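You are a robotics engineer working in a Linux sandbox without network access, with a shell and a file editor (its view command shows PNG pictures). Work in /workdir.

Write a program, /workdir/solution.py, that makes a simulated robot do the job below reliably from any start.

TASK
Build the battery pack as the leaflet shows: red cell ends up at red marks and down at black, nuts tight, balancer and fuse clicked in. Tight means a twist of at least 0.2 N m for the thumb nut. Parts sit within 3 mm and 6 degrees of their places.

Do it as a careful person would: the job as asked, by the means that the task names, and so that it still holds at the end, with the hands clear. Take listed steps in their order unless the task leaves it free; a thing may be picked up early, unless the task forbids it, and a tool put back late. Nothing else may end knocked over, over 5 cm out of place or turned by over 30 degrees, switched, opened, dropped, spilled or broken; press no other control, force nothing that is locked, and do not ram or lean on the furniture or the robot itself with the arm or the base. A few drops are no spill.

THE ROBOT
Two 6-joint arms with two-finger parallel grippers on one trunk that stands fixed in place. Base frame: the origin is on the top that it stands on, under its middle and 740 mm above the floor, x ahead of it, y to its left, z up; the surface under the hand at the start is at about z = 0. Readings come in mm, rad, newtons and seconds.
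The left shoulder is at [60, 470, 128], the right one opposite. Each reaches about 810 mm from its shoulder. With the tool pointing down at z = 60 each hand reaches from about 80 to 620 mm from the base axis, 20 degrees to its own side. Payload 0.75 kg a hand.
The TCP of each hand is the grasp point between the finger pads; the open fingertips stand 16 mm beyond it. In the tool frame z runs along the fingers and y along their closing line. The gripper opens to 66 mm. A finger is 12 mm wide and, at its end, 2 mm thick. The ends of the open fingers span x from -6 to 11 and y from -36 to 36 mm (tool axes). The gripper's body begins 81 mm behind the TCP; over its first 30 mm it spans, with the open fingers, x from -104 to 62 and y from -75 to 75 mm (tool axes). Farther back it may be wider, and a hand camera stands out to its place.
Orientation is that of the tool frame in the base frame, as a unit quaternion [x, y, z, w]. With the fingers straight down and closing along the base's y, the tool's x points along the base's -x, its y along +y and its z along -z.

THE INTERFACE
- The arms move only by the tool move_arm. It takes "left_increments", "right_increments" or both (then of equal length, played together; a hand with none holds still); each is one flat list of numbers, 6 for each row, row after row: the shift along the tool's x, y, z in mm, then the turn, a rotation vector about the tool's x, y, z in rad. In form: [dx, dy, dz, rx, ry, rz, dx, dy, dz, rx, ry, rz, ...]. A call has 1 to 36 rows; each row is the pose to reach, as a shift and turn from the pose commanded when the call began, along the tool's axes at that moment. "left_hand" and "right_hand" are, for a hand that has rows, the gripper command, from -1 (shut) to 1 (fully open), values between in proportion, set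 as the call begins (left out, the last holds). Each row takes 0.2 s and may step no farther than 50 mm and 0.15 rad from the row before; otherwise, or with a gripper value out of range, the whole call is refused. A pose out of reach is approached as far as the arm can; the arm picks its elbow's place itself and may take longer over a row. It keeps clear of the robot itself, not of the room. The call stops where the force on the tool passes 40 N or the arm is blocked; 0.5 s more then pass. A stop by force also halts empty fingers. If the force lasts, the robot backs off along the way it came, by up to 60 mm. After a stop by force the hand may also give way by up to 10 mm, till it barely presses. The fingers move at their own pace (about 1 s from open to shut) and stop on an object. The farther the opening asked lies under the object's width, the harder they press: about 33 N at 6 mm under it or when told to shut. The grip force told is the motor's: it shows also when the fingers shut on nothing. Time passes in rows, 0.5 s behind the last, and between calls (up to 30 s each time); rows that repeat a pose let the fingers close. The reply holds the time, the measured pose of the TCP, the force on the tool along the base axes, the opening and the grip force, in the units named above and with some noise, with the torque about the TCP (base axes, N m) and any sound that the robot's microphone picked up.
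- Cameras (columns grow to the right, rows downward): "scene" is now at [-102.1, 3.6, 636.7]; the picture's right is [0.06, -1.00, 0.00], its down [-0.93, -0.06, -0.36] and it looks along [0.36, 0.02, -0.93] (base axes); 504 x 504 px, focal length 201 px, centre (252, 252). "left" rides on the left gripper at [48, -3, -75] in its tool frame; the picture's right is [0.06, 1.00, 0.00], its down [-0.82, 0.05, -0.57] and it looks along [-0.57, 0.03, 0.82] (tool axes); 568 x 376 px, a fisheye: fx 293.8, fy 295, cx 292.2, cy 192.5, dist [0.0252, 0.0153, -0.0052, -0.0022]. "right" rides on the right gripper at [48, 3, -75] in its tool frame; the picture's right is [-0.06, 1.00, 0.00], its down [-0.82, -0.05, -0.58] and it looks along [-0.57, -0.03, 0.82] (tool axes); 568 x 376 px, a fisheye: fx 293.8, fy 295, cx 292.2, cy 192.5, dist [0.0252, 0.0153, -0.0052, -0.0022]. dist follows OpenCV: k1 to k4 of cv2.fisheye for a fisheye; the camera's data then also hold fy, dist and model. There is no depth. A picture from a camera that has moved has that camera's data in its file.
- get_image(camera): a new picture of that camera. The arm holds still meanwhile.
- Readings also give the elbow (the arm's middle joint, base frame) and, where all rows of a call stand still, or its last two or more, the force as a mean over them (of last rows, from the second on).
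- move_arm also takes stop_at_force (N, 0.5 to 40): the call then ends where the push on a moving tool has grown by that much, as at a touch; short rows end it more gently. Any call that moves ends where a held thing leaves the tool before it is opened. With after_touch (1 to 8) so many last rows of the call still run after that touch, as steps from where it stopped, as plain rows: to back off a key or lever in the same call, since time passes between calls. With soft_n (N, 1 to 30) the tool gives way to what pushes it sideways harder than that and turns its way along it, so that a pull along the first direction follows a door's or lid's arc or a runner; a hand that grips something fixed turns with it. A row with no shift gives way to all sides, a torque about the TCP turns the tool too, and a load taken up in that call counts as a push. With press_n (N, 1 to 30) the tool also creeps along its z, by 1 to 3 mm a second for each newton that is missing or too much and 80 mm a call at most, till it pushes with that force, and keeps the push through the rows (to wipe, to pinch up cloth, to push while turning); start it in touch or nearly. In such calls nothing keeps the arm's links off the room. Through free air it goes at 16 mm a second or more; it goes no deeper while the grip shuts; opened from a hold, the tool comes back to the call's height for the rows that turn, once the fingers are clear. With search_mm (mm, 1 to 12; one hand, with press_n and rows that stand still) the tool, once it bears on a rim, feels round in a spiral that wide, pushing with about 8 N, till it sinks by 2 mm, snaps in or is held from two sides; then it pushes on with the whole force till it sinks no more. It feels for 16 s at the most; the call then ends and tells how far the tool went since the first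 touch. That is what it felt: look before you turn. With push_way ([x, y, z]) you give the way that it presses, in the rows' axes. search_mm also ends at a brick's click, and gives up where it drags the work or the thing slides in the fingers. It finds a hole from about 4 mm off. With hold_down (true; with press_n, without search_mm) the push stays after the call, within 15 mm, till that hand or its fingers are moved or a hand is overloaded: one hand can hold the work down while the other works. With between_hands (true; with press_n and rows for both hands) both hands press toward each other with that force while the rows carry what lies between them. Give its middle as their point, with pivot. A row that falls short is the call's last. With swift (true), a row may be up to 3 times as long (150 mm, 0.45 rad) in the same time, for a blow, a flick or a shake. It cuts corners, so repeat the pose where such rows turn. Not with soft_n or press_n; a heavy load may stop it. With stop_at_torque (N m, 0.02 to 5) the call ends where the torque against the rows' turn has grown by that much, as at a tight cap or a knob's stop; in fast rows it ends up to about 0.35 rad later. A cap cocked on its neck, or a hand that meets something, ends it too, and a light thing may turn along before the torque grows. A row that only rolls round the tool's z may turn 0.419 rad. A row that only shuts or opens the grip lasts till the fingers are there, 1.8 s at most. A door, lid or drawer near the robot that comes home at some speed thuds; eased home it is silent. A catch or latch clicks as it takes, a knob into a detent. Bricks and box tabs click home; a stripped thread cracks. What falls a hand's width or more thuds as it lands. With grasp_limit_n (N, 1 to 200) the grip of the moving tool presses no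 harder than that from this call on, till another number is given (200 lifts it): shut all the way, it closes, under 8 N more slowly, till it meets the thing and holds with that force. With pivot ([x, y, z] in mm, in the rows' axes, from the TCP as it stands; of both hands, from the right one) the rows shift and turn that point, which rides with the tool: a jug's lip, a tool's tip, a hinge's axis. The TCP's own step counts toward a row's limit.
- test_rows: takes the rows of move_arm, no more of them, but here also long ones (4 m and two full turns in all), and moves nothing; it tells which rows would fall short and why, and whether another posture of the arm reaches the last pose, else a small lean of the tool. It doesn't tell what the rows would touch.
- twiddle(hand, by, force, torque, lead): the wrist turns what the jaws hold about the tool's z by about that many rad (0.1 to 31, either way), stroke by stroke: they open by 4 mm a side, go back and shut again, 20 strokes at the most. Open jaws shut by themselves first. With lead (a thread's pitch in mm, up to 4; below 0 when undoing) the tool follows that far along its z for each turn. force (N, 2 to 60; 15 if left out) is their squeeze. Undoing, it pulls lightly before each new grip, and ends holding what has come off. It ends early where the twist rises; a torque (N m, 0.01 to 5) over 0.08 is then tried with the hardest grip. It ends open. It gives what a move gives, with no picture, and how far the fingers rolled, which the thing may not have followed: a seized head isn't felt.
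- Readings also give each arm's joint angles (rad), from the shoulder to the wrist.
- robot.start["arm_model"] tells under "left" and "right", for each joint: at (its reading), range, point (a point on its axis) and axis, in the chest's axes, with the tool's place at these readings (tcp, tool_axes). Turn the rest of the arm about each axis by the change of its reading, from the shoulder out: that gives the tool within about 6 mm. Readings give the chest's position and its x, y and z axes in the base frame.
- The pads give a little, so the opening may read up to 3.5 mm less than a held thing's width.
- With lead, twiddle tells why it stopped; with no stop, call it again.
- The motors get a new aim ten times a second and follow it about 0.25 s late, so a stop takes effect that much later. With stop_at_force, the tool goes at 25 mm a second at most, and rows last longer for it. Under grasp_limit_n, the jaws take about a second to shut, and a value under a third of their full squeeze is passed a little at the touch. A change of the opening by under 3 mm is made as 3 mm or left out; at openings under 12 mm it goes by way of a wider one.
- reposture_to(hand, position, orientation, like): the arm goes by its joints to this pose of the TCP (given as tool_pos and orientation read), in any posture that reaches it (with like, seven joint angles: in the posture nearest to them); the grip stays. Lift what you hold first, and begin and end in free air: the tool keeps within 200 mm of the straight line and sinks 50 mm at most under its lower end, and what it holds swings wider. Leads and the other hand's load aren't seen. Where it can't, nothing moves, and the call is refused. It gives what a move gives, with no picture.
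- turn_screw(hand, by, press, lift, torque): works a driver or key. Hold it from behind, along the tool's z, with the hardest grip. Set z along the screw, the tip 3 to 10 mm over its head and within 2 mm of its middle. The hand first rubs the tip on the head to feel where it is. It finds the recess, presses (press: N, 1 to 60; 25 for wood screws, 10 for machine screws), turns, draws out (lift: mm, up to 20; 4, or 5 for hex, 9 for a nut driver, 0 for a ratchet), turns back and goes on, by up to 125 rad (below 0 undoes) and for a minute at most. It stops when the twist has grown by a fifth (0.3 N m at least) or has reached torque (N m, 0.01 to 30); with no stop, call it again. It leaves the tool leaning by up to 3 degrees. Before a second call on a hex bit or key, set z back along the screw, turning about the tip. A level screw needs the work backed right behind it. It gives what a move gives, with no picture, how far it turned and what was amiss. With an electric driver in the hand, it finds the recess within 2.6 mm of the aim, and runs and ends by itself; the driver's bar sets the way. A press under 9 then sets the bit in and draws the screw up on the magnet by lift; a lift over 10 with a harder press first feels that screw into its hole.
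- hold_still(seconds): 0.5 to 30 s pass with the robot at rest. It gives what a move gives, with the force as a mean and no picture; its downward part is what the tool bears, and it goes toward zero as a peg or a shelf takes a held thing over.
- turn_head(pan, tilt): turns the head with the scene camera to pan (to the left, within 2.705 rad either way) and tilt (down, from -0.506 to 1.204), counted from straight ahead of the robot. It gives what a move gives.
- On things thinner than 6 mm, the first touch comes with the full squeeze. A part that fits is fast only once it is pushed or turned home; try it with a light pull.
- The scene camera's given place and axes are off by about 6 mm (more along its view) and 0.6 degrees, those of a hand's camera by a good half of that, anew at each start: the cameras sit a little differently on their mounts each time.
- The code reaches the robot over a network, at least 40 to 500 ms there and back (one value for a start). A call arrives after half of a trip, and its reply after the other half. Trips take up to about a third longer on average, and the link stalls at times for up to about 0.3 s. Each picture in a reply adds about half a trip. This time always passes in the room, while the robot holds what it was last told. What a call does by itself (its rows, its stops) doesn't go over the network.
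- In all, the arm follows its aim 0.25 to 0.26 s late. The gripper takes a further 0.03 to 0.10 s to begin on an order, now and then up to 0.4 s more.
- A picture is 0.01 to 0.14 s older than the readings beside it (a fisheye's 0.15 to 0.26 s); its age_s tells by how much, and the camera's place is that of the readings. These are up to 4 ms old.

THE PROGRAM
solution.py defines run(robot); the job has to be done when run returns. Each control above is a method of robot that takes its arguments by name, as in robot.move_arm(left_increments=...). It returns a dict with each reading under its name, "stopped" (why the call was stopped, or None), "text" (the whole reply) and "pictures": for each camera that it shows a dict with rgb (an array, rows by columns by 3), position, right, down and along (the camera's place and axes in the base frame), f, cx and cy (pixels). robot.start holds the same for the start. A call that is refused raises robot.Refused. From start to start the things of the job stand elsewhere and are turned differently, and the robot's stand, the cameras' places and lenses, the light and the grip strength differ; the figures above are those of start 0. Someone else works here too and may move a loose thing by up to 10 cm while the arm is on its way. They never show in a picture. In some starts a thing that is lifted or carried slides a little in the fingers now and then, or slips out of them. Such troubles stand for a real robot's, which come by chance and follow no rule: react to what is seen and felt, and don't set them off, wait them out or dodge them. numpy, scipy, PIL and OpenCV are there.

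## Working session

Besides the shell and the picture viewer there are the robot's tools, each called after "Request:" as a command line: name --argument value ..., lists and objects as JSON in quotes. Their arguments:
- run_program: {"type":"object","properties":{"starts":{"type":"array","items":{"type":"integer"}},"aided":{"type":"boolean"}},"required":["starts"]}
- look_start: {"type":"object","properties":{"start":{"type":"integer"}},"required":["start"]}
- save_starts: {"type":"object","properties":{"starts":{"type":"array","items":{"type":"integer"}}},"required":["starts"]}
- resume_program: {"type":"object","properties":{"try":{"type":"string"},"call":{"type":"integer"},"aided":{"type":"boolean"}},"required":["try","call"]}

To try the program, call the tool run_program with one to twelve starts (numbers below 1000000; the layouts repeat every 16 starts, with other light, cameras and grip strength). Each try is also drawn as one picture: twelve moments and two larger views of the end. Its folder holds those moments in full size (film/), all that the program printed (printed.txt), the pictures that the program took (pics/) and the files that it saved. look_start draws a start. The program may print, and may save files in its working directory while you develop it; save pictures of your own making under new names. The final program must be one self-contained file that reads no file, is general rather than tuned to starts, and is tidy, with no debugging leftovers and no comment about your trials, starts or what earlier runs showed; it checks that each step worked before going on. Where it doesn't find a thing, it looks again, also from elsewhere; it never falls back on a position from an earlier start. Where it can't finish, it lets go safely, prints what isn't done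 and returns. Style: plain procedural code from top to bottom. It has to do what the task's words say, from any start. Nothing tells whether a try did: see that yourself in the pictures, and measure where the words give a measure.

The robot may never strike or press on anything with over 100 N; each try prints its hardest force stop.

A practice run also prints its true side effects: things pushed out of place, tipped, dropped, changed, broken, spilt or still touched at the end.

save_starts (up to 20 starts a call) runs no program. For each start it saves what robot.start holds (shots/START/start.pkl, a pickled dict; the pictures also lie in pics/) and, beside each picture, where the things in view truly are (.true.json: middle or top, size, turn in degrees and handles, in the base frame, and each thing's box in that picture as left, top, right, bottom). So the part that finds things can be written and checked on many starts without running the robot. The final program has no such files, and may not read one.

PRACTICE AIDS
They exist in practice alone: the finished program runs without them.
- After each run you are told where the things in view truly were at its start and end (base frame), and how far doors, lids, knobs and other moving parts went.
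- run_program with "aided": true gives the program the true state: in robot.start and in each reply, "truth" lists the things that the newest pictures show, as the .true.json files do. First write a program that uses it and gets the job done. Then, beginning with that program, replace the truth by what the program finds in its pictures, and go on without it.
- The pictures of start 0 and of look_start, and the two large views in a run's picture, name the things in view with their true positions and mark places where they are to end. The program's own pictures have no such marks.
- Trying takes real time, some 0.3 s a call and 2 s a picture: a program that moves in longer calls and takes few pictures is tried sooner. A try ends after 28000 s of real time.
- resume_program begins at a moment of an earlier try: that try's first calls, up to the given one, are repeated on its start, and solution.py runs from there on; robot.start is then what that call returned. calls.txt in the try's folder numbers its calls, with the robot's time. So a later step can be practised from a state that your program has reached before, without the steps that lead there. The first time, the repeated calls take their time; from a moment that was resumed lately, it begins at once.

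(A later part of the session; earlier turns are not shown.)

Request:
resume_program --try "017_start1" --call 282 --aided true

```text
start 1: the program ran to its end; ended at 656 s after 26 calls; force stops 0; side effects: none; picture: runs/021_start1/film.png
truly, at the start (base frame, mm): pack base middle [225.0, 102.0, 58.0], turned -113.0 degrees; round cell middle [292.0, 347.0, 40.0], turned -103.0 degrees; round cell middle [250.0, 411.0, 40.0], turned -53.0 degrees; round cell middle [226.0, 309.0, 40.0], turned -3.0 degrees; round cell middle [281.0, 297.0, 40.0], turned 47.0 degrees; round cell middle [238.0, 360.0, 40.0], turned 97.0 degrees; round cell middle [304.0, 398.0, 40.0], turned 147.0 degrees; cell frame middle [89.0, 233.0, 12.0], turned -91.0 degrees; clamp bar middle [0.0, -180.0, 5.0], turned -72.0 degrees; cell link middle [148.0, -163.0, 15.0], turned -75.0 degrees; cell link middle [170.0, -231.0, 15.0], turned -71.0 degrees; cell link middle [193.0, -299.0, 15.0], turned -67.0 degrees; thumb nut middle [270.0, -246.0, 15.0], turned -72.0 degrees; thumb nut middle [251.0, -299.0, 15.0], turned -72.0 degrees; balancer module middle [223.0, -135.0, 30.0], turned -72.0 degrees; fuse middle [243.0, -195.0, 26.0], turned -72.0 degrees
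truly, at the end (base frame, mm): pack base middle [225.0, 102.0, 58.0], turned -113.0 degrees; round cell middle [251.0, 107.0, 50.0], turned -143.0 degrees; round cell middle [239.0, 80.0, 50.0], turned -138.0 degrees; round cell middle [227.0, 52.0, 50.0], turned 41.0 degrees; round cell middle [215.0, 25.0, 50.0], turned -94.0 degrees; cell frame middle [245.0, 94.0, 84.0], turned -113.0 degrees; clamp bar middle [244.0, 94.0, 104.0], turned -113.0 degrees; thumb nut middle [221.0, 38.0, 116.0], turned -37.0 degrees; thumb nut middle [251.0, -299.0, 15.0], turned -72.0 degrees; balancer module middle [223.0, -135.0, 30.0], turned -72.0 degrees; fuse middle [242.0, -195.0, 26.0], turned -72.0 degrees; pack parts board middle [208.0, -218.0, 11.0], turned -72.0 degrees; leaflet middle [477.0, 110.0, 133.0], turned -83.0 degrees; notebook middle [510.0, -420.0, 7.0], turned 5.0 degrees; cell carrier middle [264.0, 354.0, 12.0], turned -103.0 degrees
 <308> nut 1: 0.49 NOT SEEN step [-0.  0.  0.  0.  0.  0.] (0.1s)
Traceback (most recent call last):
  File "solution.py", line 1462, in run
    try: body(Spy(robot))
         ~~~~^^^^^^^^^^^^
  File "solution.py", line 1481, in body
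    h=hands[nut]=fetch(nut,seat); seat=insert(h,nut,seat); tell()
                 ~~~~~^^^^^^^^^^
  File "solution.py", line 1245, in fetch
    take_up(name, ways[0])
    ~~~~~~~^^^^^^^^^^^^^^^
  File "solution.py", line 1209, in take_up
    raise Setback(f"the {name} isn't where it was", name)
<run_path>.Setback: the nut 1 isn't where it was
                                                                                                                                                                                                                                                                                                                                                                                                                                                                                                                                                                                                                                                                                                                                                                                                                                                                                                                                                                                                                                                                                                                                                                                                                                                                                                                                                                                                                                                                                                                                                                                                                                                                                                                                                                                                                                                                                                                                                                            
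real 102 calls 308
```

```bash
cd /workdir; grep -E "TRUE|TURN|NOT SEEN|rror|File|Setback|mark|real|heard|stopped" runs/021_start1/printed.txt | sed -E 's/TRUE //g; s/\.0([],])/\1/g; s/  +/ /g' | cut -c1-250
```

```text
resumed /workdir/runs/017_start1/mark_10.pkl
 pack base [225, 102, 58] [0, 116] -113.0 0; clamp bar [244, 94, 104] [99, 109] -113.0 0; thumb nut [221, 38, 116] [109, 123] -37.0 0;
 <308> nut 1: 0.49 NOT SEEN step [-0. 0. 0. 0. 0. 0.] (0.1s)
 File "solution.py", line 1462, in run
 File "solution.py", line 1481, in body
 File "solution.py", line 1245, in fetch
 File "solution.py", line 1209, in take_up
 raise Setback(f"the {name} isn't where it was", name)
<run_path>.Setback: the nut 1 isn't where it was
real 102 calls 308
```

```bash
cd /workdir && ls && wc -l src/*.py && cat src/a_geometry.py src/b_parts.py
```

```text
__pycache__
an1.py
an10.py
an11.py
an2.py
an3.py
an4.py
an5.py
an6.py
an7.py
an8.py
an9.pkl
an9.py
ba0.py
brief.sh
build.py
cal.py
cal2.py
cal3.pkl
cal3.py
cal3b.py
cal4.pkl
cal4.py
cal5.pkl
cal5.py
dev.py
exp1.py
exp2.py
exp3.py
exp4.py
exp5.py
exp6.py
exp7.py
exp8.py
fing.py
fing2.py
gs.py
hooks.py
kin.py
lf.py
lf2.py
lib.py
mont.py
mv.py
pics
rect.py
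runs
shots
show.py
solution.py
src
src_old1
src_old2
st.py
start0
t1.py
t10.py
t2.py
t3.py
t4.py
t5.py
t6.py
t7.py
t8.py
t9.py
v
views.py
z.py
  289 src/a_geometry.py
   88 src/b_parts.py
  339 src/c_belief.py
  183 src/d_motion.py
  153 src/e_plan.py
  354 src/f_job.py
 1406 total
import itertools
from types import SimpleNamespace

import cv2
import numpy as np
from scipy.spatial.transform import Rotation

S = SimpleNamespace()
HANDS = ("left", "right")
UP = np.array([0.0, 0.0, 1.0])
DEG = np.pi / 180


class Setback(Exception):
    """A step went wrong: why, and which thing, if any, has to be looked for."""

    def __init__(self, why, lost=None):
        super().__init__(why)
        self.lost = lost


# ---------------------------------------------------------------- poses (4 x 4, mm and rad)

def pose(shift=(0, 0, 0), turn=(0, 0, 0)):
    T = np.eye(4)
    T[:3, :3] = cv2.Rodrigues(np.array(turn, float))[0]
    T[:3, 3] = shift
    return T


def flat(x, y, z, yaw=0.0):
    return pose((x, y, z), (0, 0, yaw))


def inverse(T):
    return np.linalg.inv(T)


def apply(T, points):
    return np.asarray(points, float) @ T[:3, :3].T + T[:3, 3]


def turn_of(T):
    return Rotation.from_matrix(T[:3, :3]).as_rotvec()


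def yaw_of(T):
    return np.arctan2(T[1, 0], T[0, 0])


def wrap(angle, period=2 * np.pi):
    return (angle + period / 2) % period - period / 2


def unit(v):
    return v / (np.linalg.norm(v, axis=-1, keepdims=True) + 1e-12)


def shifted(T, by):
    return pose(by) @ T


def between(A, B, share):
    T = A @ pose(turn=share * turn_of(inverse(A) @ B))
    T[:3, 3] = A[:3, 3] + share * (B[:3, 3] - A[:3, 3])
    return T


def apart(A, B):
    """Shift and turn, along the base axes, that take pose A to pose B."""
    return np.r_[B[:3, 3] - A[:3, 3], turn_of(B @ inverse(A))]


def moved(T, step):
    M = pose(turn=step[3:]) @ T
    M[:3, 3] = T[:3, 3] + step[:3]
    return M


# ---------------------------------------------------------------- shapes made of boxes and rods

def box(x, y, z, colour, holes=(), bevel=0.0):
    """Spans along x, y and z; holes (x, y, radius) go through along z, and begin under their bevel."""
    return dict(low=np.array([x[0], y[0], z[0]], float), high=np.array([x[1], y[1], z[1]], float),
                colour=colour, holes=holes, bevel=bevel)


def rod(x, y, radius, z, colour):
    return dict(box(around(x, 2 * radius), around(y, 2 * radius), z, colour), rod=np.array([x, y, radius, *z], float))


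def around(middle, size):
    return middle - size / 2, middle + size / 2


def line_points(a, b, spacing=1.0):
    count = max(1, int(round(np.linalg.norm(b - a) / spacing)) - 2)
    share = (np.arange(count) + 1.5) / (count + 2)
    return np.c_[a + np.outer(share, b - a), np.tile(unit(b - a), (count, 1))]


def circle_points(x, y, radius, z):
    a = np.linspace(0, 2 * np.pi, max(16, int(6.3 * radius)), endpoint=False)
    return np.c_[x + radius * np.cos(a), y + radius * np.sin(a), np.full(len(a), z), -np.sin(a), np.cos(a), 0 * a]


def shape(solids):
    """Adds points along all edges (place and direction) to a list of solids."""
    edges = []
    for s in solids:
        if "rod" in s:
            x, y, radius, z0, z1 = s["rod"]
            edges += [circle_points(x, y, radius, z) for z in ((z0, z1) if z1 - z0 > 0.5 else (z1,))]
            continue
        low, high = s["low"], s["high"]
        levels = [(a, b) if b - a > 0.5 else (b,) for a, b in zip(low, high)]
        for i, j, k in ((0, 1, 2), (1, 2, 0), (2, 0, 1)):
            for u in levels[j] if len(levels[i]) == 2 else ():
                for v in levels[k]:
                    a, b = low.copy(), high.copy()
                    a[[j, k]] = b[[j, k]] = u, v
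                    edges.append(line_points(a, b))
        edges += [circle_points(*hole, high[2] - s["bevel"]) for hole in s["holes"]]
    boxes = np.array([(s["low"], s["high"]) for s in solids])
    return dict(solids=solids, edges=np.vstack(edges), boxes=boxes, low=boxes.min((0, 1)) - 1, high=boxes.max((0, 1)) + 1)


def corners_of(boxes):
    return np.vstack([np.where(pick, boxes[:, 0], boxes[:, 1]) for pick in np.ndindex(2, 2, 2)])


def room_between(boxes, points):
    """How far the nearest point stays outside the boxes (below 0: inside)."""
    return np.maximum(boxes[:, None, 0] - points, points - boxes[:, None, 1]).max(2).min(initial=1000)


def cross_box(low, high, eye, rays):
    a, b = (low - eye) / rays, (high - eye) / rays
    near = np.minimum(a, b)
    return near, near.max(1), np.maximum(a, b).min(1)


def cross_tube(x, y, radius, eye, rays):
    ox, oy = eye[0] - x, eye[1] - y
    a = rays[:, 0] ** 2 + rays[:, 1] ** 2
    b = ox * rays[:, 0] + oy * rays[:, 1]
    square = b * b - a * (ox * ox + oy * oy - radius * radius)
    root = np.sqrt(np.maximum(square, 0))
    return np.where(square > 0, (-b - root) / a, np.inf), (-b + root) / a


def cast_solid(solid, eye, rays):
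    """How far each ray goes before it meets the solid, and the surface's normal there."""
    normal = np.zeros_like(rays)
    if "rod" in solid:
        x, y, radius, z0, z1 = solid["rod"]
        near, far = cross_tube(x, y, radius, eye, rays)
        a, b = (z0 - eye[2]) / rays[:, 2], (z1 - eye[2]) / rays[:, 2]
        t, far = np.maximum(near, np.minimum(a, b)), np.minimum(far, np.maximum(a, b))
        t[(t >= far) | (t < 0)] = np.inf
        side = np.isfinite(t) & (t == near)
        normal[:, 2] = -np.sign(rays[:, 2]) * ~side
        normal[side, :2] = (eye[:2] + t[side, None] * rays[side, :2] - (x, y)) / radius
        return t, normal
    near, t, far = cross_box(solid["low"], solid["high"], eye, rays)
    face = near.argmax(1)
    normal[np.arange(len(t)), face] = -np.sign(rays[np.arange(len(t)), face])
    t[(t >= far) | (t < 0)] = np.inf
    rim = t + solid["bevel"] / np.abs(rays[:, 2])
    for x, y, radius in solid["holes"]:
        enter, wall = cross_tube(x, y, radius, eye, rays)
        inside = (enter < rim) & (rim < wall) & (face == 2)
        t[inside] = np.where(wall < far, wall, np.inf)[inside]
        normal[inside] = -UP
    return t, normal


def cast(things, eye, rays):
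    """Distance and colour of what each ray meets among the (shape, pose) pairs or on the table.
    There are two colours: in light from above, and in the hand's shadow, where metal is dark."""
    depth = np.where(rays[:, 2] < 0, -(eye[2] + 2) / np.minimum(rays[:, 2], -1e-6), 1e6)
    colour = np.tile(np.outer((1, 0.6), TABLE), (len(rays), 1, 1))
    for form, T in things:
        own_eye, own_rays = apply(inverse(T), eye), rays @ T[:3, :3] + 1e-9
        _, near, far = cross_box(form["low"], form["high"], own_eye, own_rays)
        some = np.flatnonzero((near < far) & (near < depth) & (far > 0))
        for solid in form["solids"] if len(some) else ():
            t, normal = cast_solid(solid, own_eye, own_rays[some])
            nearer = t < depth[some]
            if nearer.any():
                rise = normal[nearer] @ T[2, :3]
                depth[some[nearer]] = t[nearer]
                light = np.c_[0.64 + np.where(rise > 0, 0.36, 0.16) * rise, 0.75 - 0.15 * abs(rise)]
                colour[some[nearer]] = (light * (1, 0.35 if solid["colour"] in METALS else 1))[..., None] * solid["colour"]
    return depth, colour


# ---------------------------------------------------------------- cameras

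def to_pixels(lens, points):
    """Pixels of points that are given in the camera's frame."""
    off = np.hypot(points[..., 0], points[..., 1]) + 1e-9
    if "dist" in lens:
        a = np.minimum(np.arctan2(off, points[..., 2]), 1.5)
        scale = a * np.polyval(np.r_[lens["dist"][::-1], 1], a * a) / off
    else:
        scale = 1 / np.maximum(points[..., 2], 1.0)
    return np.stack([lens["f"] * scale * points[..., 0] + lens["cx"] - 0.5,
                     lens.get("fy", lens["f"]) * scale * points[..., 1] + lens["cy"] - 0.5], -1)


def to_rays(lens, pixels):
    """Unit rays, in the camera's frame, through pixels."""
    xy = (np.asarray(pixels, float) + 0.5 - (lens["cx"], lens["cy"])) / (lens["f"], lens.get("fy", lens["f"]))
    if "dist" not in lens:
        return unit(np.c_[xy, np.ones(len(xy))])
    a = off = np.linalg.norm(xy, axis=1) + 1e-9
    for _ in range(5):
        a = off / np.polyval(np.r_[lens["dist"][::-1], 1], a * a)
    return np.c_[xy * (np.sin(a) / off)[:, None], np.cos(a)]


def pick_up(image, pixels):
    """The image's values at pixels (an array of rows by columns by 2)."""
    return cv2.remap(image, pixels.astype(np.float32), None, cv2.INTER_LINEAR, borderMode=cv2.BORDER_REPLICATE)


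def is_free(view, pixels):
    """Which pixels lie in the picture and off the fingers."""
    return cv2.remap(view["free"], pixels.reshape(-1, 1, 2).astype(np.float32), None, cv2.INTER_NEAREST).ravel() > 0


def visible_edges(view, eye_pose, form, T, things, most=500):
    """Points on the edges of a thing that the camera should see, with the step in colour across each."""
    eye = eye_pose[:3, 3]
    own_eye = apply(inverse(T), eye)
    edges = [form["edges"]]
    for x, y, radius, z0, z1 in [s["rod"] for s in form["solids"] if "rod" in s]:
        toward = own_eye[:2] - (x, y)
        if z1 - z0 > 2 and np.linalg.norm(toward) > 1.2 * radius:
            for a in np.arctan2(toward[1], toward[0]) + np.array([-1, 1]) * np.arccos(radius / np.linalg.norm(toward)):
                foot = np.array([x + radius * np.cos(a), y + radius * np.sin(a), z0])
                edges.append(line_points(foot, foot + (z1 - z0) * UP))
    edges = np.vstack(edges)
    points = apply(T, edges[:, :3])
    reach = np.linalg.norm(points - eye, axis=1)
    across = np.cross(unit(points - eye), edges[:, 3:] @ T[:3, :3].T)
    length = np.linalg.norm(across, axis=1) * view["f"] / reach
    length *= is_free(view, to_pixels(view, apply(inverse(eye_pose), points)))
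    keep = np.diff(np.floor(np.cumsum(length) / max(1.5, length.sum() / (3 * most))), prepend=0) > 0
    edges, points, reach, across = edges[keep], points[keep], reach[keep], unit(across[keep])
    if not len(edges):
        return edges, np.zeros((0, 2, 3))
    seen = [cast(things, eye, unit(points + across * (side * reach / view["f"])[:, None] - eye))
            for side in (-1.2, 1.2, -0.1, 0.1)]
    step = seen[1][1] - seen[0][1]
    keep = np.abs(np.minimum(seen[2][0], seen[3][0]) - reach) < 3 + reach / view["f"]
    size = (step[:, 0] ** 2).sum(1)
    keep &= (size > 30 ** 2) & (((seen[3][1] - seen[2][1]) * step)[:, 0].sum(1) > 0.5 * size)
    return edges[keep], step[keep]


def edge_pixels(view, relative, edges):
    """For edge points of a thing at a pose relative to the camera: their pixels, the edges' normals in the
    picture, and how the pixels move with a small shift and turn of the thing along its own axes."""
    points = apply(relative, edges[:, :3])
    pixels = to_pixels(view, points)
    slope = (to_pixels(view, points[:, None] + 0.01 * relative[:3, :3].T) - pixels[:, None]).transpose(0, 2, 1) / 0.01
    along = unit(np.einsum("nij,nj->ni", slope, edges[:, 3:]))
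    return pixels, np.c_[-along[:, 1], along[:, 0]], np.concatenate([slope, np.cross(edges[:, None, :3], slope)], 2)


def nearest_edges(view, pixels, normals, steps, span):
    """For each point, how far along its normal the picture has an edge with an expected step in colour,
    and how clear that edge is (0 to 1)."""
    offsets = np.arange(-span - 1.5, span + 1.51, 0.5)
    profile = pick_up(view["image"], pixels[:, None] + normals[:, None] * offsets[None, :, None])
    change = profile[:, 4:] - profile[:, :-4]
    offsets = offsets[2:-2]
    size = np.linalg.norm(steps, axis=2).mean(1)
    strength = np.einsum("nsc,nlc->nsl", change, unit(steps)).max(2)
    likeness = np.clip(strength / (np.linalg.norm(change, axis=2) + 1), 0, 1)
    clear = np.clip(strength / (6 + 0.22 * size[:, None]), 0, 1) * np.clip((likeness - 0.4) / 0.4, 0, 1)
    peak = (strength[:, 1:-1] >= strength[:, :-2]) & (strength[:, 1:-1] > strength[:, 2:])
    merit = peak * clear[:, 1:-1] * np.sqrt(np.abs(strength[:, 1:-1])) / (1 + 2 * (offsets[1:-1] / span) ** 2)
    n, best = np.arange(len(pixels)), merit.argmax(1) + 1
    a, b, c = strength[n, best - 1], strength[n, best], strength[n, best + 1]
    fraction = np.clip((a - c) / np.minimum(2 * (a - 2 * b + c), -1e-6), -0.5, 0.5)
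    return offsets[best] + 0.5 * fraction, clear[n, best] * (merit[n, best - 1] > 0)


# ---------------------------------------------------------------- the parts (origin: middle of the underside)

TABLE, WOOD, PLATE, SOCKET = (115, 135, 145), (230, 220, 180), (95, 95, 97), (74, 74, 74)
WHITE, INK, BLACK, DARK = (218, 218, 210), (235, 235, 225), (55, 55, 55), (25, 22, 20)
RED, TEAL, CAP, COPPER = (220, 55, 50), (60, 175, 165), (190, 190, 185), (175, 100, 55)
STEEL, THREAD, BRASS, TAB = (135, 140, 140), (300, 300, 295), (195, 155, 45), (235, 180, 130)
ORANGE, YELLOW, GREEN, PURPLE = (225, 120, 50), (235, 195, 50), (55, 145, 70), (120, 65, 160)
METALS = (CAP, STEEL, THREAD, TAB)

ROW, SOCKET_ROW = 22.3, -35.7
HOLES, PEGS, STUDS = (75, 45, 15, -15, -45, -75), (60, 0, -60), (108, -108)
TRAY_HOLES = [(x, y) for x in (-28, 28) for y in (-52, 0, 52)]
HOLDERS = {"balancer": (42, 75), "fuse": (42, 12)}
OVER = pose(turn=(np.pi, 0, 0))


def slab(width, length, z, colour, at=(0, 0), **more):
    return box(around(at[0], width), around(at[1], length), z, colour, **more)


def base_solids():
    face = ROW - 16
    solids = [slab(110.3, 260.3, (-1, 8), PLATE, (0.3, 0)),
              slab(32.2, 190, (9, 33), WHITE, (ROW, 0), holes=[(ROW, y, 11.3) for y in HOLES], bevel=2.6)]
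    for i, y in enumerate(HOLES):
        colour = BLACK if i % 2 else RED
        solids += [rod(ROW, y, 5.85, (13, 13.2), COPPER), slab(18, 18, (8.9, 9), colour, (-4.65, y)),
                   box((face - 0.2, face), around(y, 18), around(22, 18), colour)]
        for across, along in ((3.4, 11.7), (11.7, 3.4))[:2 - i % 2]:
            solids += [slab(across, along, (9, 9.1), INK, (-4.65, y)),
                       box((face - 0.3, face), around(y, along), around(22, across), INK)]
    for y, length, slot in ((55, 47.8, (4.6, 30.6)), (-55, 32.8, (3.6, 20.5))):
        solids += [slab(17.9, length, (9, 23), SOCKET, (SOCKET_ROW, y)), slab(*slot, (23, 23.1), DARK, (SOCKET_ROW, y))]
    for y, colour in zip(STUDS, (RED, BLACK)):
        solids += [rod(SOCKET_ROW, y, 5.9, (9, 20.5), colour), rod(ROW, y, 6.45, (9, 69.5), STEEL),
                   rod(ROW, y, 6.45, (69.5, 69.6), WHITE), rod(ROW, y, 2.9, (69.6, 101), STEEL),
                   rod(ROW, y, 2.9, (101, 114.5), THREAD)]
    return solids


STUD_HOLES = [(0, y, 3.45) for y in STUDS]
FORMS = {kind: shape(solids) for kind, solids in {
    "base": base_solids(),
    "leaflet": [box((0, 302), (-213, 213), (-2, 0), INK), box((13, 72), (-198, -48), (0, 0.1), BLACK),
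                box((44, 63), (-192, -54), (0, 0.2), YELLOW)],
    "cell tray": [slab(100, 160, (0, 24), WOOD, holes=[(x, y, 12) for x, y in TRAY_HOLES])],
    "parts tray": [slab(149.5, 219.5, (0, 8), WOOD), slab(17.5, 44, (8, 22), WOOD, HOLDERS["balancer"]),
                   slab(17.5, 29, (8, 22), WOOD, HOLDERS["fuse"])],
    "cell": [rod(0, 0, 10.33, (0.7, 57.9), TEAL), rod(0, 0, 10.37, (57.9, 68.5), RED),
             rod(0, 0, 4, (68.5, 70.1), CAP), rod(0, 0, 8.4, (-0.31, -0.3), CAP)],
    "frame": [slab(32.3, 240.4, (0, 10), WHITE, holes=STUD_HOLES + [(0, y, 11.4) for y in HOLES])]
    + [slab(8, 3.7, (10, 23.5), WHITE, (0, y)) for y in PEGS],
    "link": [slab(15.9, 43.5, (0.3, 2.3), TAB), slab(15.8, 23.6, (2.3, 14), ORANGE), slab(8.6, 4.8, (14, 14.1), DARK)],
    "bar": [slab(32, 240, (0, 10), YELLOW, holes=STUD_HOLES)],
    "nut": [rod(0, 0, 12.9, (4, 14), BRASS), rod(0, 0, 6, (0, 4), BRASS), rod(0, 0, 3.25, (14, 14.1), DARK)],
    "balancer": [slab(14, 44, (12, 39), GREEN), slab(4, 30, (0, 12), CAP)],
    "fuse": [slab(12, 29, (12, 31), PURPLE), slab(3, 20, (0, 12), CAP)],
}.items()}

CELLS, LINKS, NUTS = ([f"{kind} {i + 1}" for i in range(count)] for kind, count in (("cell", 6), ("link", 3), ("nut", 2)))
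LONG_PARTS = ("frame", "bar")
THINGS = ["base", "leaflet", "cell tray", "parts tray", "frame", "bar", "balancer", "fuse"] + CELLS + LINKS + NUTS

# The outline of a finger as its hand's camera sees it: x, y outward from the pad, z (tool axes).
FINGER = np.array([[12.2, 13.5, -9], [7.2, 2.4, 16.3], [7.2, 0.2, 16.3], [-2.7, 0.2, 16.4], [-27.3, 7.1, -51]])
TIP = np.array([2.2, 0, 16.3])


def hand_boxes(gap):
    """The gripper as boxes in the tool frame."""
    boxes = [((-23, -78, -125), (23, 78, -80)), ((-42, -42, -240), (42, 42, -92)),
             ((-105, -30, -145), (-42, 30, -98)), ((23, -24, -105), (66, 24, -68))]
    depths = (0, 3, 7, 12, 20, 30, 45, 60, 97)
    for near, far in zip(depths, depths[1:]):
        inner, outer = gap / 2 + 0.1 * near, gap / 2 + min(2.4 + 0.44 * far, 28)
        boxes += [((-min(2.7 + 0.365 * far, 28), y0, TIP[2] - far), (min(7.2 + 0.28 * far, 29), y1, TIP[2] - near))
                  for y0, y1 in ((inner, outer), (-outer, -inner))]
    return np.array(boxes, float)


def kind_of(name):
    return name.rstrip(" 123456")


def form_of(name):
    return FORMS[kind_of(name)]
```

```bash
cd /workdir && cat src/c_belief.py
```

```text
# ---------------------------------------------------------------- where everything is, and how surely
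# One Kalman filter holds the pose of each camera and thing on what carries it, and for each hand
# how far its joints truly are from their readings.

NODES = list(HANDS) + ["left camera", "right camera", "scene camera"] + THINGS
NOWHERE = pose((0, 0, -5000))


def block(name):
    return slice(6 * NODES.index(name), 6 * NODES.index(name) + 6)


def doubt(side, height, tilt, yaw):
    """A covariance from deviations in mm and degrees."""
    return np.diag(np.array([side, side, height, tilt * DEG, tilt * DEG, yaw * DEG]) ** 2)


def place(name):
    if name is None:
        return np.eye(4)
    if name in HANDS:
        return true_pose(name, S.joints[name])
    return place(S.carrier[name]) @ S.pose[name]


def relative(viewer, name):
    return inverse(place(viewer)) @ place(name)


def known():
    return [name for name in THINGS if place(name)[2, 3] > NOWHERE[2, 3] / 2]


def family(name):
    """A thing and all that it carries."""
    return [name] + [member for child in THINGS if S.carrier[child] == name for member in family(child)]


def put(name, T, carrier, spread):
    """Begins anew with a thing at a pose on its carrier."""
    S.pose[name], S.carrier[name] = T, carrier
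    S.cov[block(name)] = S.cov[:, block(name)] = 0
    loosen(name, spread)


def loosen(name, spread):
    S.cov[block(name), block(name)] += spread


def lever(name, T):
    """How a pose that rides with the named thing moves, along its own axes, with a step of the whole state."""
    A = np.zeros((6, len(S.cov)))
    while name:
        axes = T[:3, :3].T @ place(S.carrier[name])[:3, :3]
        arm = (T[:3, 3] - place(name)[:3, 3]) @ T[:3, :3]
        A[:, block(name)] = np.block([[axes, np.cross(axes.T, arm).T], [np.zeros((3, 3)), axes]])
        if name in HANDS:
            A[:, block(name)] = A[:, block(name)] @ forward(name, S.joints[name])[1]
        name = S.carrier[name]
    return A


def link(viewer, name):
    return lever(name, place(name)) - lever(viewer, place(name))


def carry(name, carrier):
    """Lets a thing ride on another carrier from now on."""
    T, change = relative(carrier, name), np.eye(len(S.cov))
    change[block(name)] = np.kron(np.eye(2), T[:3, :3]) @ link(carrier, name)
    S.pose[name], S.carrier[name], S.cov = T, carrier, change @ S.cov @ change.T


def gain_of(viewer, name):
    A = link(viewer, name)
    spread = A @ S.cov @ A.T + 1e-12 * np.eye(6)
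    return S.cov @ A.T @ inverse(spread), spread


def follow(viewer, name, gain, goal):
    """Moves the state by the likeliest way till the thing stands at that pose to the viewer."""
    for _ in range(3):
        step = gain @ apart(np.eye(4), inverse(relative(viewer, name)) @ goal)
        S.pose = {node: (np.add if node in HANDS else moved)(T, step[block(node)]) for node, T in S.pose.items()}


def sharpen(gain, spread, information):
    S.cov = S.cov - gain @ (spread - inverse(inverse(spread) + information)) @ gain.T
    S.cov = (S.cov + S.cov.T) / 2


def drift(hand):
    """The joints' offsets change as the arm moves."""
    size = min(0.0003 + 0.012 * np.linalg.norm(S.joints[hand] - S.judged[hand]), 0.025)
    loosen(hand, np.diag(size * np.array([0.35, 0.35, 0.45, 1, 1, 1])) ** 2)
    S.judged[hand] = S.joints[hand]


# ---------------------------------------------------------------- seeing

def camera_pose(picture):
    T = pose(picture["position"])
    T[:3, :3] = Rotation.from_matrix(np.transpose([picture["right"], picture["down"], picture["along"]])).as_matrix()
    return T


def tints(rgb):
    """Brightness and two damped differences of colour."""
    mixed = np.float32(rgb) @ np.float32([[1 / 6, 1, 0.5], [1 / 6, -1, 0.5], [1 / 6, 0, -1]])
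    mixed[..., 1:] = 90 * np.tanh(mixed[..., 1:] / 90)
    return mixed


def finger_outline(side, gap):
    return (FINGER + (0, gap / 2, 0)) * (1, side, 1)


def make_view(source, picture):
    view = {key: picture[key] for key in ("f", "fy", "cx", "cy", "dist") if key in picture}
    rgb = np.float32(picture["rgb"])
    view.update(camera=source + " camera", image=cv2.GaussianBlur(rgb, (0, 0), 0.6),
                tints=tints(cv2.GaussianBlur(rgb, (0, 0), 1.2)))
    hidden = np.ones(rgb.shape[:2], np.uint8)
    hidden[1:-1, 1:-1] = 0
    if source in HANDS:
        for side in (1, -1):
            corners = finger_outline(side, S.gap[source])
            corners[0] += 0.6 * (corners[0] - corners[1])
            corners[4] += 0.3 * (corners[4] - corners[3])
            pixels = to_pixels(view, apply(inverse(S.pose[view["camera"]]), corners))
            cv2.fillPoly(hidden, [np.int32(np.r_[pixels, [[side * 2000, 2000], [side * 2000, pixels[0, 1]]]])], 1)
    for hand in HANDS:
        drift(hand)
    view["free"] = 1 - cv2.dilate(hidden, np.ones((5, 5), np.uint8))
    return view


def take_view(source):
    return make_view(source, S.robot.get_image(camera=source)["pictures"][source])


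def scenery(names=None):
    return [(form_of(name), place(name)) for name in names or known()]


def patch(view, name, shown, count=300):
    """Points on and round a thing (in its own frame), and the tints that the camera should see there."""
    form, eye = form_of(name), place(view["camera"])[:3, 3]
    margin = np.clip(0.2 * min((form["high"] - form["low"])[:2]), 4, 10)
    edges = np.vstack([apply(T, member["edges"][:, :3]) for member, T in scenery(family(name))])
    points = S.random.choice(edges, count) + S.random.normal(0, margin, (count, 3))
    rays, reach = unit(points - eye), np.linalg.norm(points - eye, axis=1)
    depth, colour = cast(scenery(shown), eye, rays)
    points = eye + rays * np.where(abs(depth - reach) < 30, depth, reach)[:, None]
    return apply(inverse(place(name)), points), tints(colour[:, 0])


def likeness(view, points, expected):
    """For each set of points (camera frame), how well the picture's tints there go with the expected ones."""
    pixels = to_pixels(view, np.float32(points))
    weight = np.float32(pick_up(view["free"], pixels))[..., None]
    total = weight.sum(1, keepdims=True) + 1e-6
    seen = pick_up(view["tints"], pixels)
    seen, expected = ((t - (t * weight).sum(1, keepdims=True) / total) * weight for t in (seen, expected))
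    a, b, both = ((t * u).sum((1, 2)) for t, u in ((seen, seen), (expected, expected), (seen, expected)))
    return both / np.sqrt((a + 0.15 * b) * b + 1) * np.minimum(1, total[:, 0, 0] / 60)


def rough_step(expected, spread, rate):
    """The step from an expected pose, within its spread, that a rating of poses likes best."""
    middle, width, root = np.zeros(6), 1.3 * np.eye(6), np.linalg.cholesky(spread)
    for count in (1500, 400, 300, 300):
        draws = middle + S.random.normal(size=(count, 6)) @ width.T
        steps = draws @ root.T
        turns = expected[:3, :3] @ Rotation.from_rotvec(steps[:, 3:]).as_matrix()
        score = rate(turns, apply(expected, steps[:, :3])) - 0.004 * (draws ** 2).sum(1)
        best = draws[np.argsort(-score)[:20]]
        middle = best[0]
        width = np.linalg.cholesky(0.6 * (best - middle).T @ (best - middle) / len(best) + 1e-5 * np.eye(6))
    return root @ middle


def matching_step(view, name, spread):
    points, colours = patch(view, name, known())
    return rough_step(relative(view["camera"], name), spread, lambda turns, shifts: likeness(
        view, points @ turns.transpose(0, 2, 1) + shifts[:, None], colours))


def fine_step(view, expected, spread, step, span, edges, colour_steps):
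    """Draws edge points to the picture's edges: the better step, its information and the share of points that fit."""
    pixels, normals, slopes = edge_pixels(view, expected @ pose(step[:3], step[3:]), edges)
    off, clear = nearest_edges(view, pixels, normals, colour_steps, span)
    H = np.einsum("ni,nij->nj", normals, slopes)
    off = off + H @ step
    for _ in range(5):
        weight = clear / (1 + ((off - H @ step) / (0.2 + span / 4)) ** 2) ** 2 * 4 / (1 + len(off) / 150)
        information = (H.T * weight) @ H
        step = np.linalg.solve(information + inverse(spread), (H.T * weight) @ off)
    return step, information, np.mean((clear > 0.4) & (abs(off - H @ step) < 1))


def fit(view, name, search=True):
    """Fits a thing to a picture. Returns the share of its edges that fit (None if it can't be in sight),
    and leaves the state moved; what is needed to take the fit in is returned with it."""
    camera, form = view["camera"], form_of(name)
    expected, starts = relative(camera, name), [np.zeros(6)]
    gain, spread = gain_of(camera, name)
    pixels, _, slopes = edge_pixels(view, expected, form["edges"][::7])
    slopes = slopes[is_free(view, pixels)]
    if len(slopes) < 4:
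        return None, None
    blur = np.sqrt(np.einsum("nai,ij,naj->n", slopes, spread, slopes).mean())
    if search and blur > 2.5:
        starts.append(matching_step(view, name, spread))
    fits = []
    for step in starts:
        for spans in ((6, 4, 3), (3, 2, 2)) if blur > 1.2 else ((3, 2, 2),):
            follow(camera, name, gain, expected @ pose(step[:3], step[3:]))
            edges, colour_steps = visible_edges(view, place(camera), form, place(name), scenery())
            if len(edges) < 15:
                break
            for span in spans:
                step, information, share = fine_step(view, expected, spread, step, span, edges, colour_steps)
        else:
            fits.append((share - 0.004 * step @ inverse(spread) @ step, share, step, information))
    if not fits:
        return None, None
    _, share, step, information = max(fits, key=lambda option: option[0])
    follow(camera, name, gain, expected @ pose(step[:3], step[3:]))
    return share, (gain, spread, information)


def see(view, name, search=True, least=0.5):
    """Takes in where a picture shows a thing. True if it does show it, None if it can't be in sight."""
    before = dict(S.pose)
    share, update = fit(view, name, search)
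    if share is not None and share >= least:
        sharpen(*update)
        return True
    S.pose = before
    return None if share is None else False


def calibrate(hand, picture):
    """Finds the camera's true place on its hand from the outline of the fingers."""
    camera = hand + " camera"
    view = make_view(hand, picture)
    edges = np.vstack([line_points(*finger_outline(side, S.gap[hand])[[i, i + 1]]) * (1, 1, 1, side, side, side)
                       for side in (1, -1) for i in (0, 2, 3)])
    expected = relative(camera, hand)
    gain, spread = gain_of(camera, hand)
    normals = edge_pixels(view, expected, edges)[1]

    def dark_inside(turns, shifts):
        pixels = to_pixels(view, edges[:, :3] @ turns.transpose(0, 2, 1) + shifts[:, None])
        inner, outer = (pick_up(view["image"], pixels + k * normals).mean(2) + 5 for k in (-3, 3))
        return np.clip(np.log(outer / inner), -0.5, 0.5).mean(1) * 2

    step = rough_step(expected, spread, dark_inside)
    for span in (6, 4, 3, 2, 2):
        step, information, share = fine_step(view, expected, spread, step, span, edges,
                                             np.tile((60.0, 70.0, 75.0), (len(edges), 1, 1)))
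    if share > 0.7:
        follow(camera, hand, gain, expected @ pose(step[:3], step[3:]))
        sharpen(gain, spread, information)
    return share > 0.7


def grid(middle, half_x, half_y, spacing):
    x, y = np.meshgrid(np.arange(-half_x, half_x + 1, spacing), np.arange(-half_y, half_y + 1, spacing))
    return apply(middle, np.c_[x.ravel(), y.ravel(), np.zeros(x.size)])


def covers(name, points, margin=0.0):
    """Which points lie over or under a thing's outline."""
    form, own = form_of(name), apply(inverse(place(name)), points)
    return ((own > form["low"] - margin) & (own < form["high"] + margin))[..., :2].all(-1)


def find(view, name, rests, spots, carrier=None, tries=5, least=0.6):
    """Looks for a thing in each of some resting poses at each of some spots that nothing else is known to take up."""
    poses, old_carrier, cov = dict(S.pose), S.carrier[name], S.cov.copy()
    to_camera, to_carrier = inverse(place(view["camera"])), inverse(place(carrier))
    others = [other for other in known() if other not in family(name) + [carrier] and S.carrier[other] not in HANDS]
    for other in others:
        spots = spots[~covers(other, spots)]
    spots = spots[is_free(view, to_pixels(view, apply(to_camera, spots)))]
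    scores = np.zeros((len(rests), len(spots)))
    tiles = np.unique(np.round(spots[:, :2] / (0.5 * place(view["camera"])[2, 3])) @ (1, 1000), return_inverse=True)[1]
    for tile in np.unique(tiles):
        for i, rest in enumerate(rests):
            put(name, to_carrier @ shifted(rest, spots[tiles == tile].mean(0)), carrier, 0)
            points, colours = patch(view, name, family(name) + [carrier] * bool(carrier), 200)
            scores[i, tiles == tile] = likeness(view, apply(to_camera, apply(rest, points) + spots[tiles == tile, None]), colours)
    best, spread = (least, None), doubt(40, 0.5, 0.2, 30)
    for _ in range(tries):
        if not scores.size or scores.max() < 0.15 or best[0] > 0.85:
            break
        i, k = np.unravel_index(scores.argmax(), scores.shape)
        alike = [np.linalg.norm(turn_of(inverse(rest) @ rests[i])) < 0.4 for rest in rests]
        scores[np.ix_(alike, np.linalg.norm(spots - spots[k], axis=1) < 22)] = 0
        put(name, to_carrier @ shifted(rests[i], spots[k]), carrier, spread)
        axes, slack = np.kron(np.eye(2), rests[i][:3, :3]), 2 + max(form_of(name)["high"] - form_of(name)["low"]) / 12
        step = matching_step(view, name, axes.T @ doubt(slack, 0.1, 0.1, 6) @ axes)
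        T = S.pose[name] = S.pose[name] @ pose(step[:3], step[3:])
        if not any(covers(other, middle_of(name)) for other in others if kind_of(other) == kind_of(name)):
            best = max(best, (fit(view, name, search=False)[0] or 0, T), key=lambda pair: pair[0])
        S.pose = dict(poses)
    if best[1] is None:
        S.pose, S.carrier[name], S.cov = poses, old_carrier, cov
        return False
    put(name, best[1], carrier, spread)
    return see(view, name, search=False, least=0)


def middle_of(name):
    return apply(place(name), (form_of(name)["low"] + form_of(name)["high"]) / 2)


def begin(robot):
    """Sets up the state from the first readings."""
    S.robot, S.random = robot, np.random.default_rng(0)
    S.pose, S.carrier, S.cov = {}, {}, np.zeros((6 * len(NODES), 6 * len(NODES)))
    S.gap, S.joints, S.arm, S.slack = {}, {}, {}, {}
    S.heard, S.haunts, S.built = "", {}, {}
    chest = pose(robot.start["chest position"])
    chest[:3, :3] = np.transpose(robot.start["chest axes"])
    for hand in HANDS:
        S.arm[hand], S.slack[hand] = arm_from(robot.start["arm_model"][hand], chest), np.zeros(6)
        mount = inverse(S.arm[hand].tool) @ camera_pose(robot.start["pictures"][hand])
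        put(hand, np.zeros(6), None, np.diag(np.array([0.5, 0.6, 0.7, 2.3, 2.3, 2.5]) * DEG) ** 2)
        put(hand + " camera", mount, hand, doubt(3.5, 3.5, 0.35, 0.35))
    note(robot.start)
    S.judged, S.aim = dict(S.joints), dict(S.joints)
    for name in THINGS:
        put(name, NOWHERE, None, 0)
    put("scene camera", camera_pose(robot.start["pictures"]["scene"]), None, doubt(5, 7, 0.5, 0.5))
```

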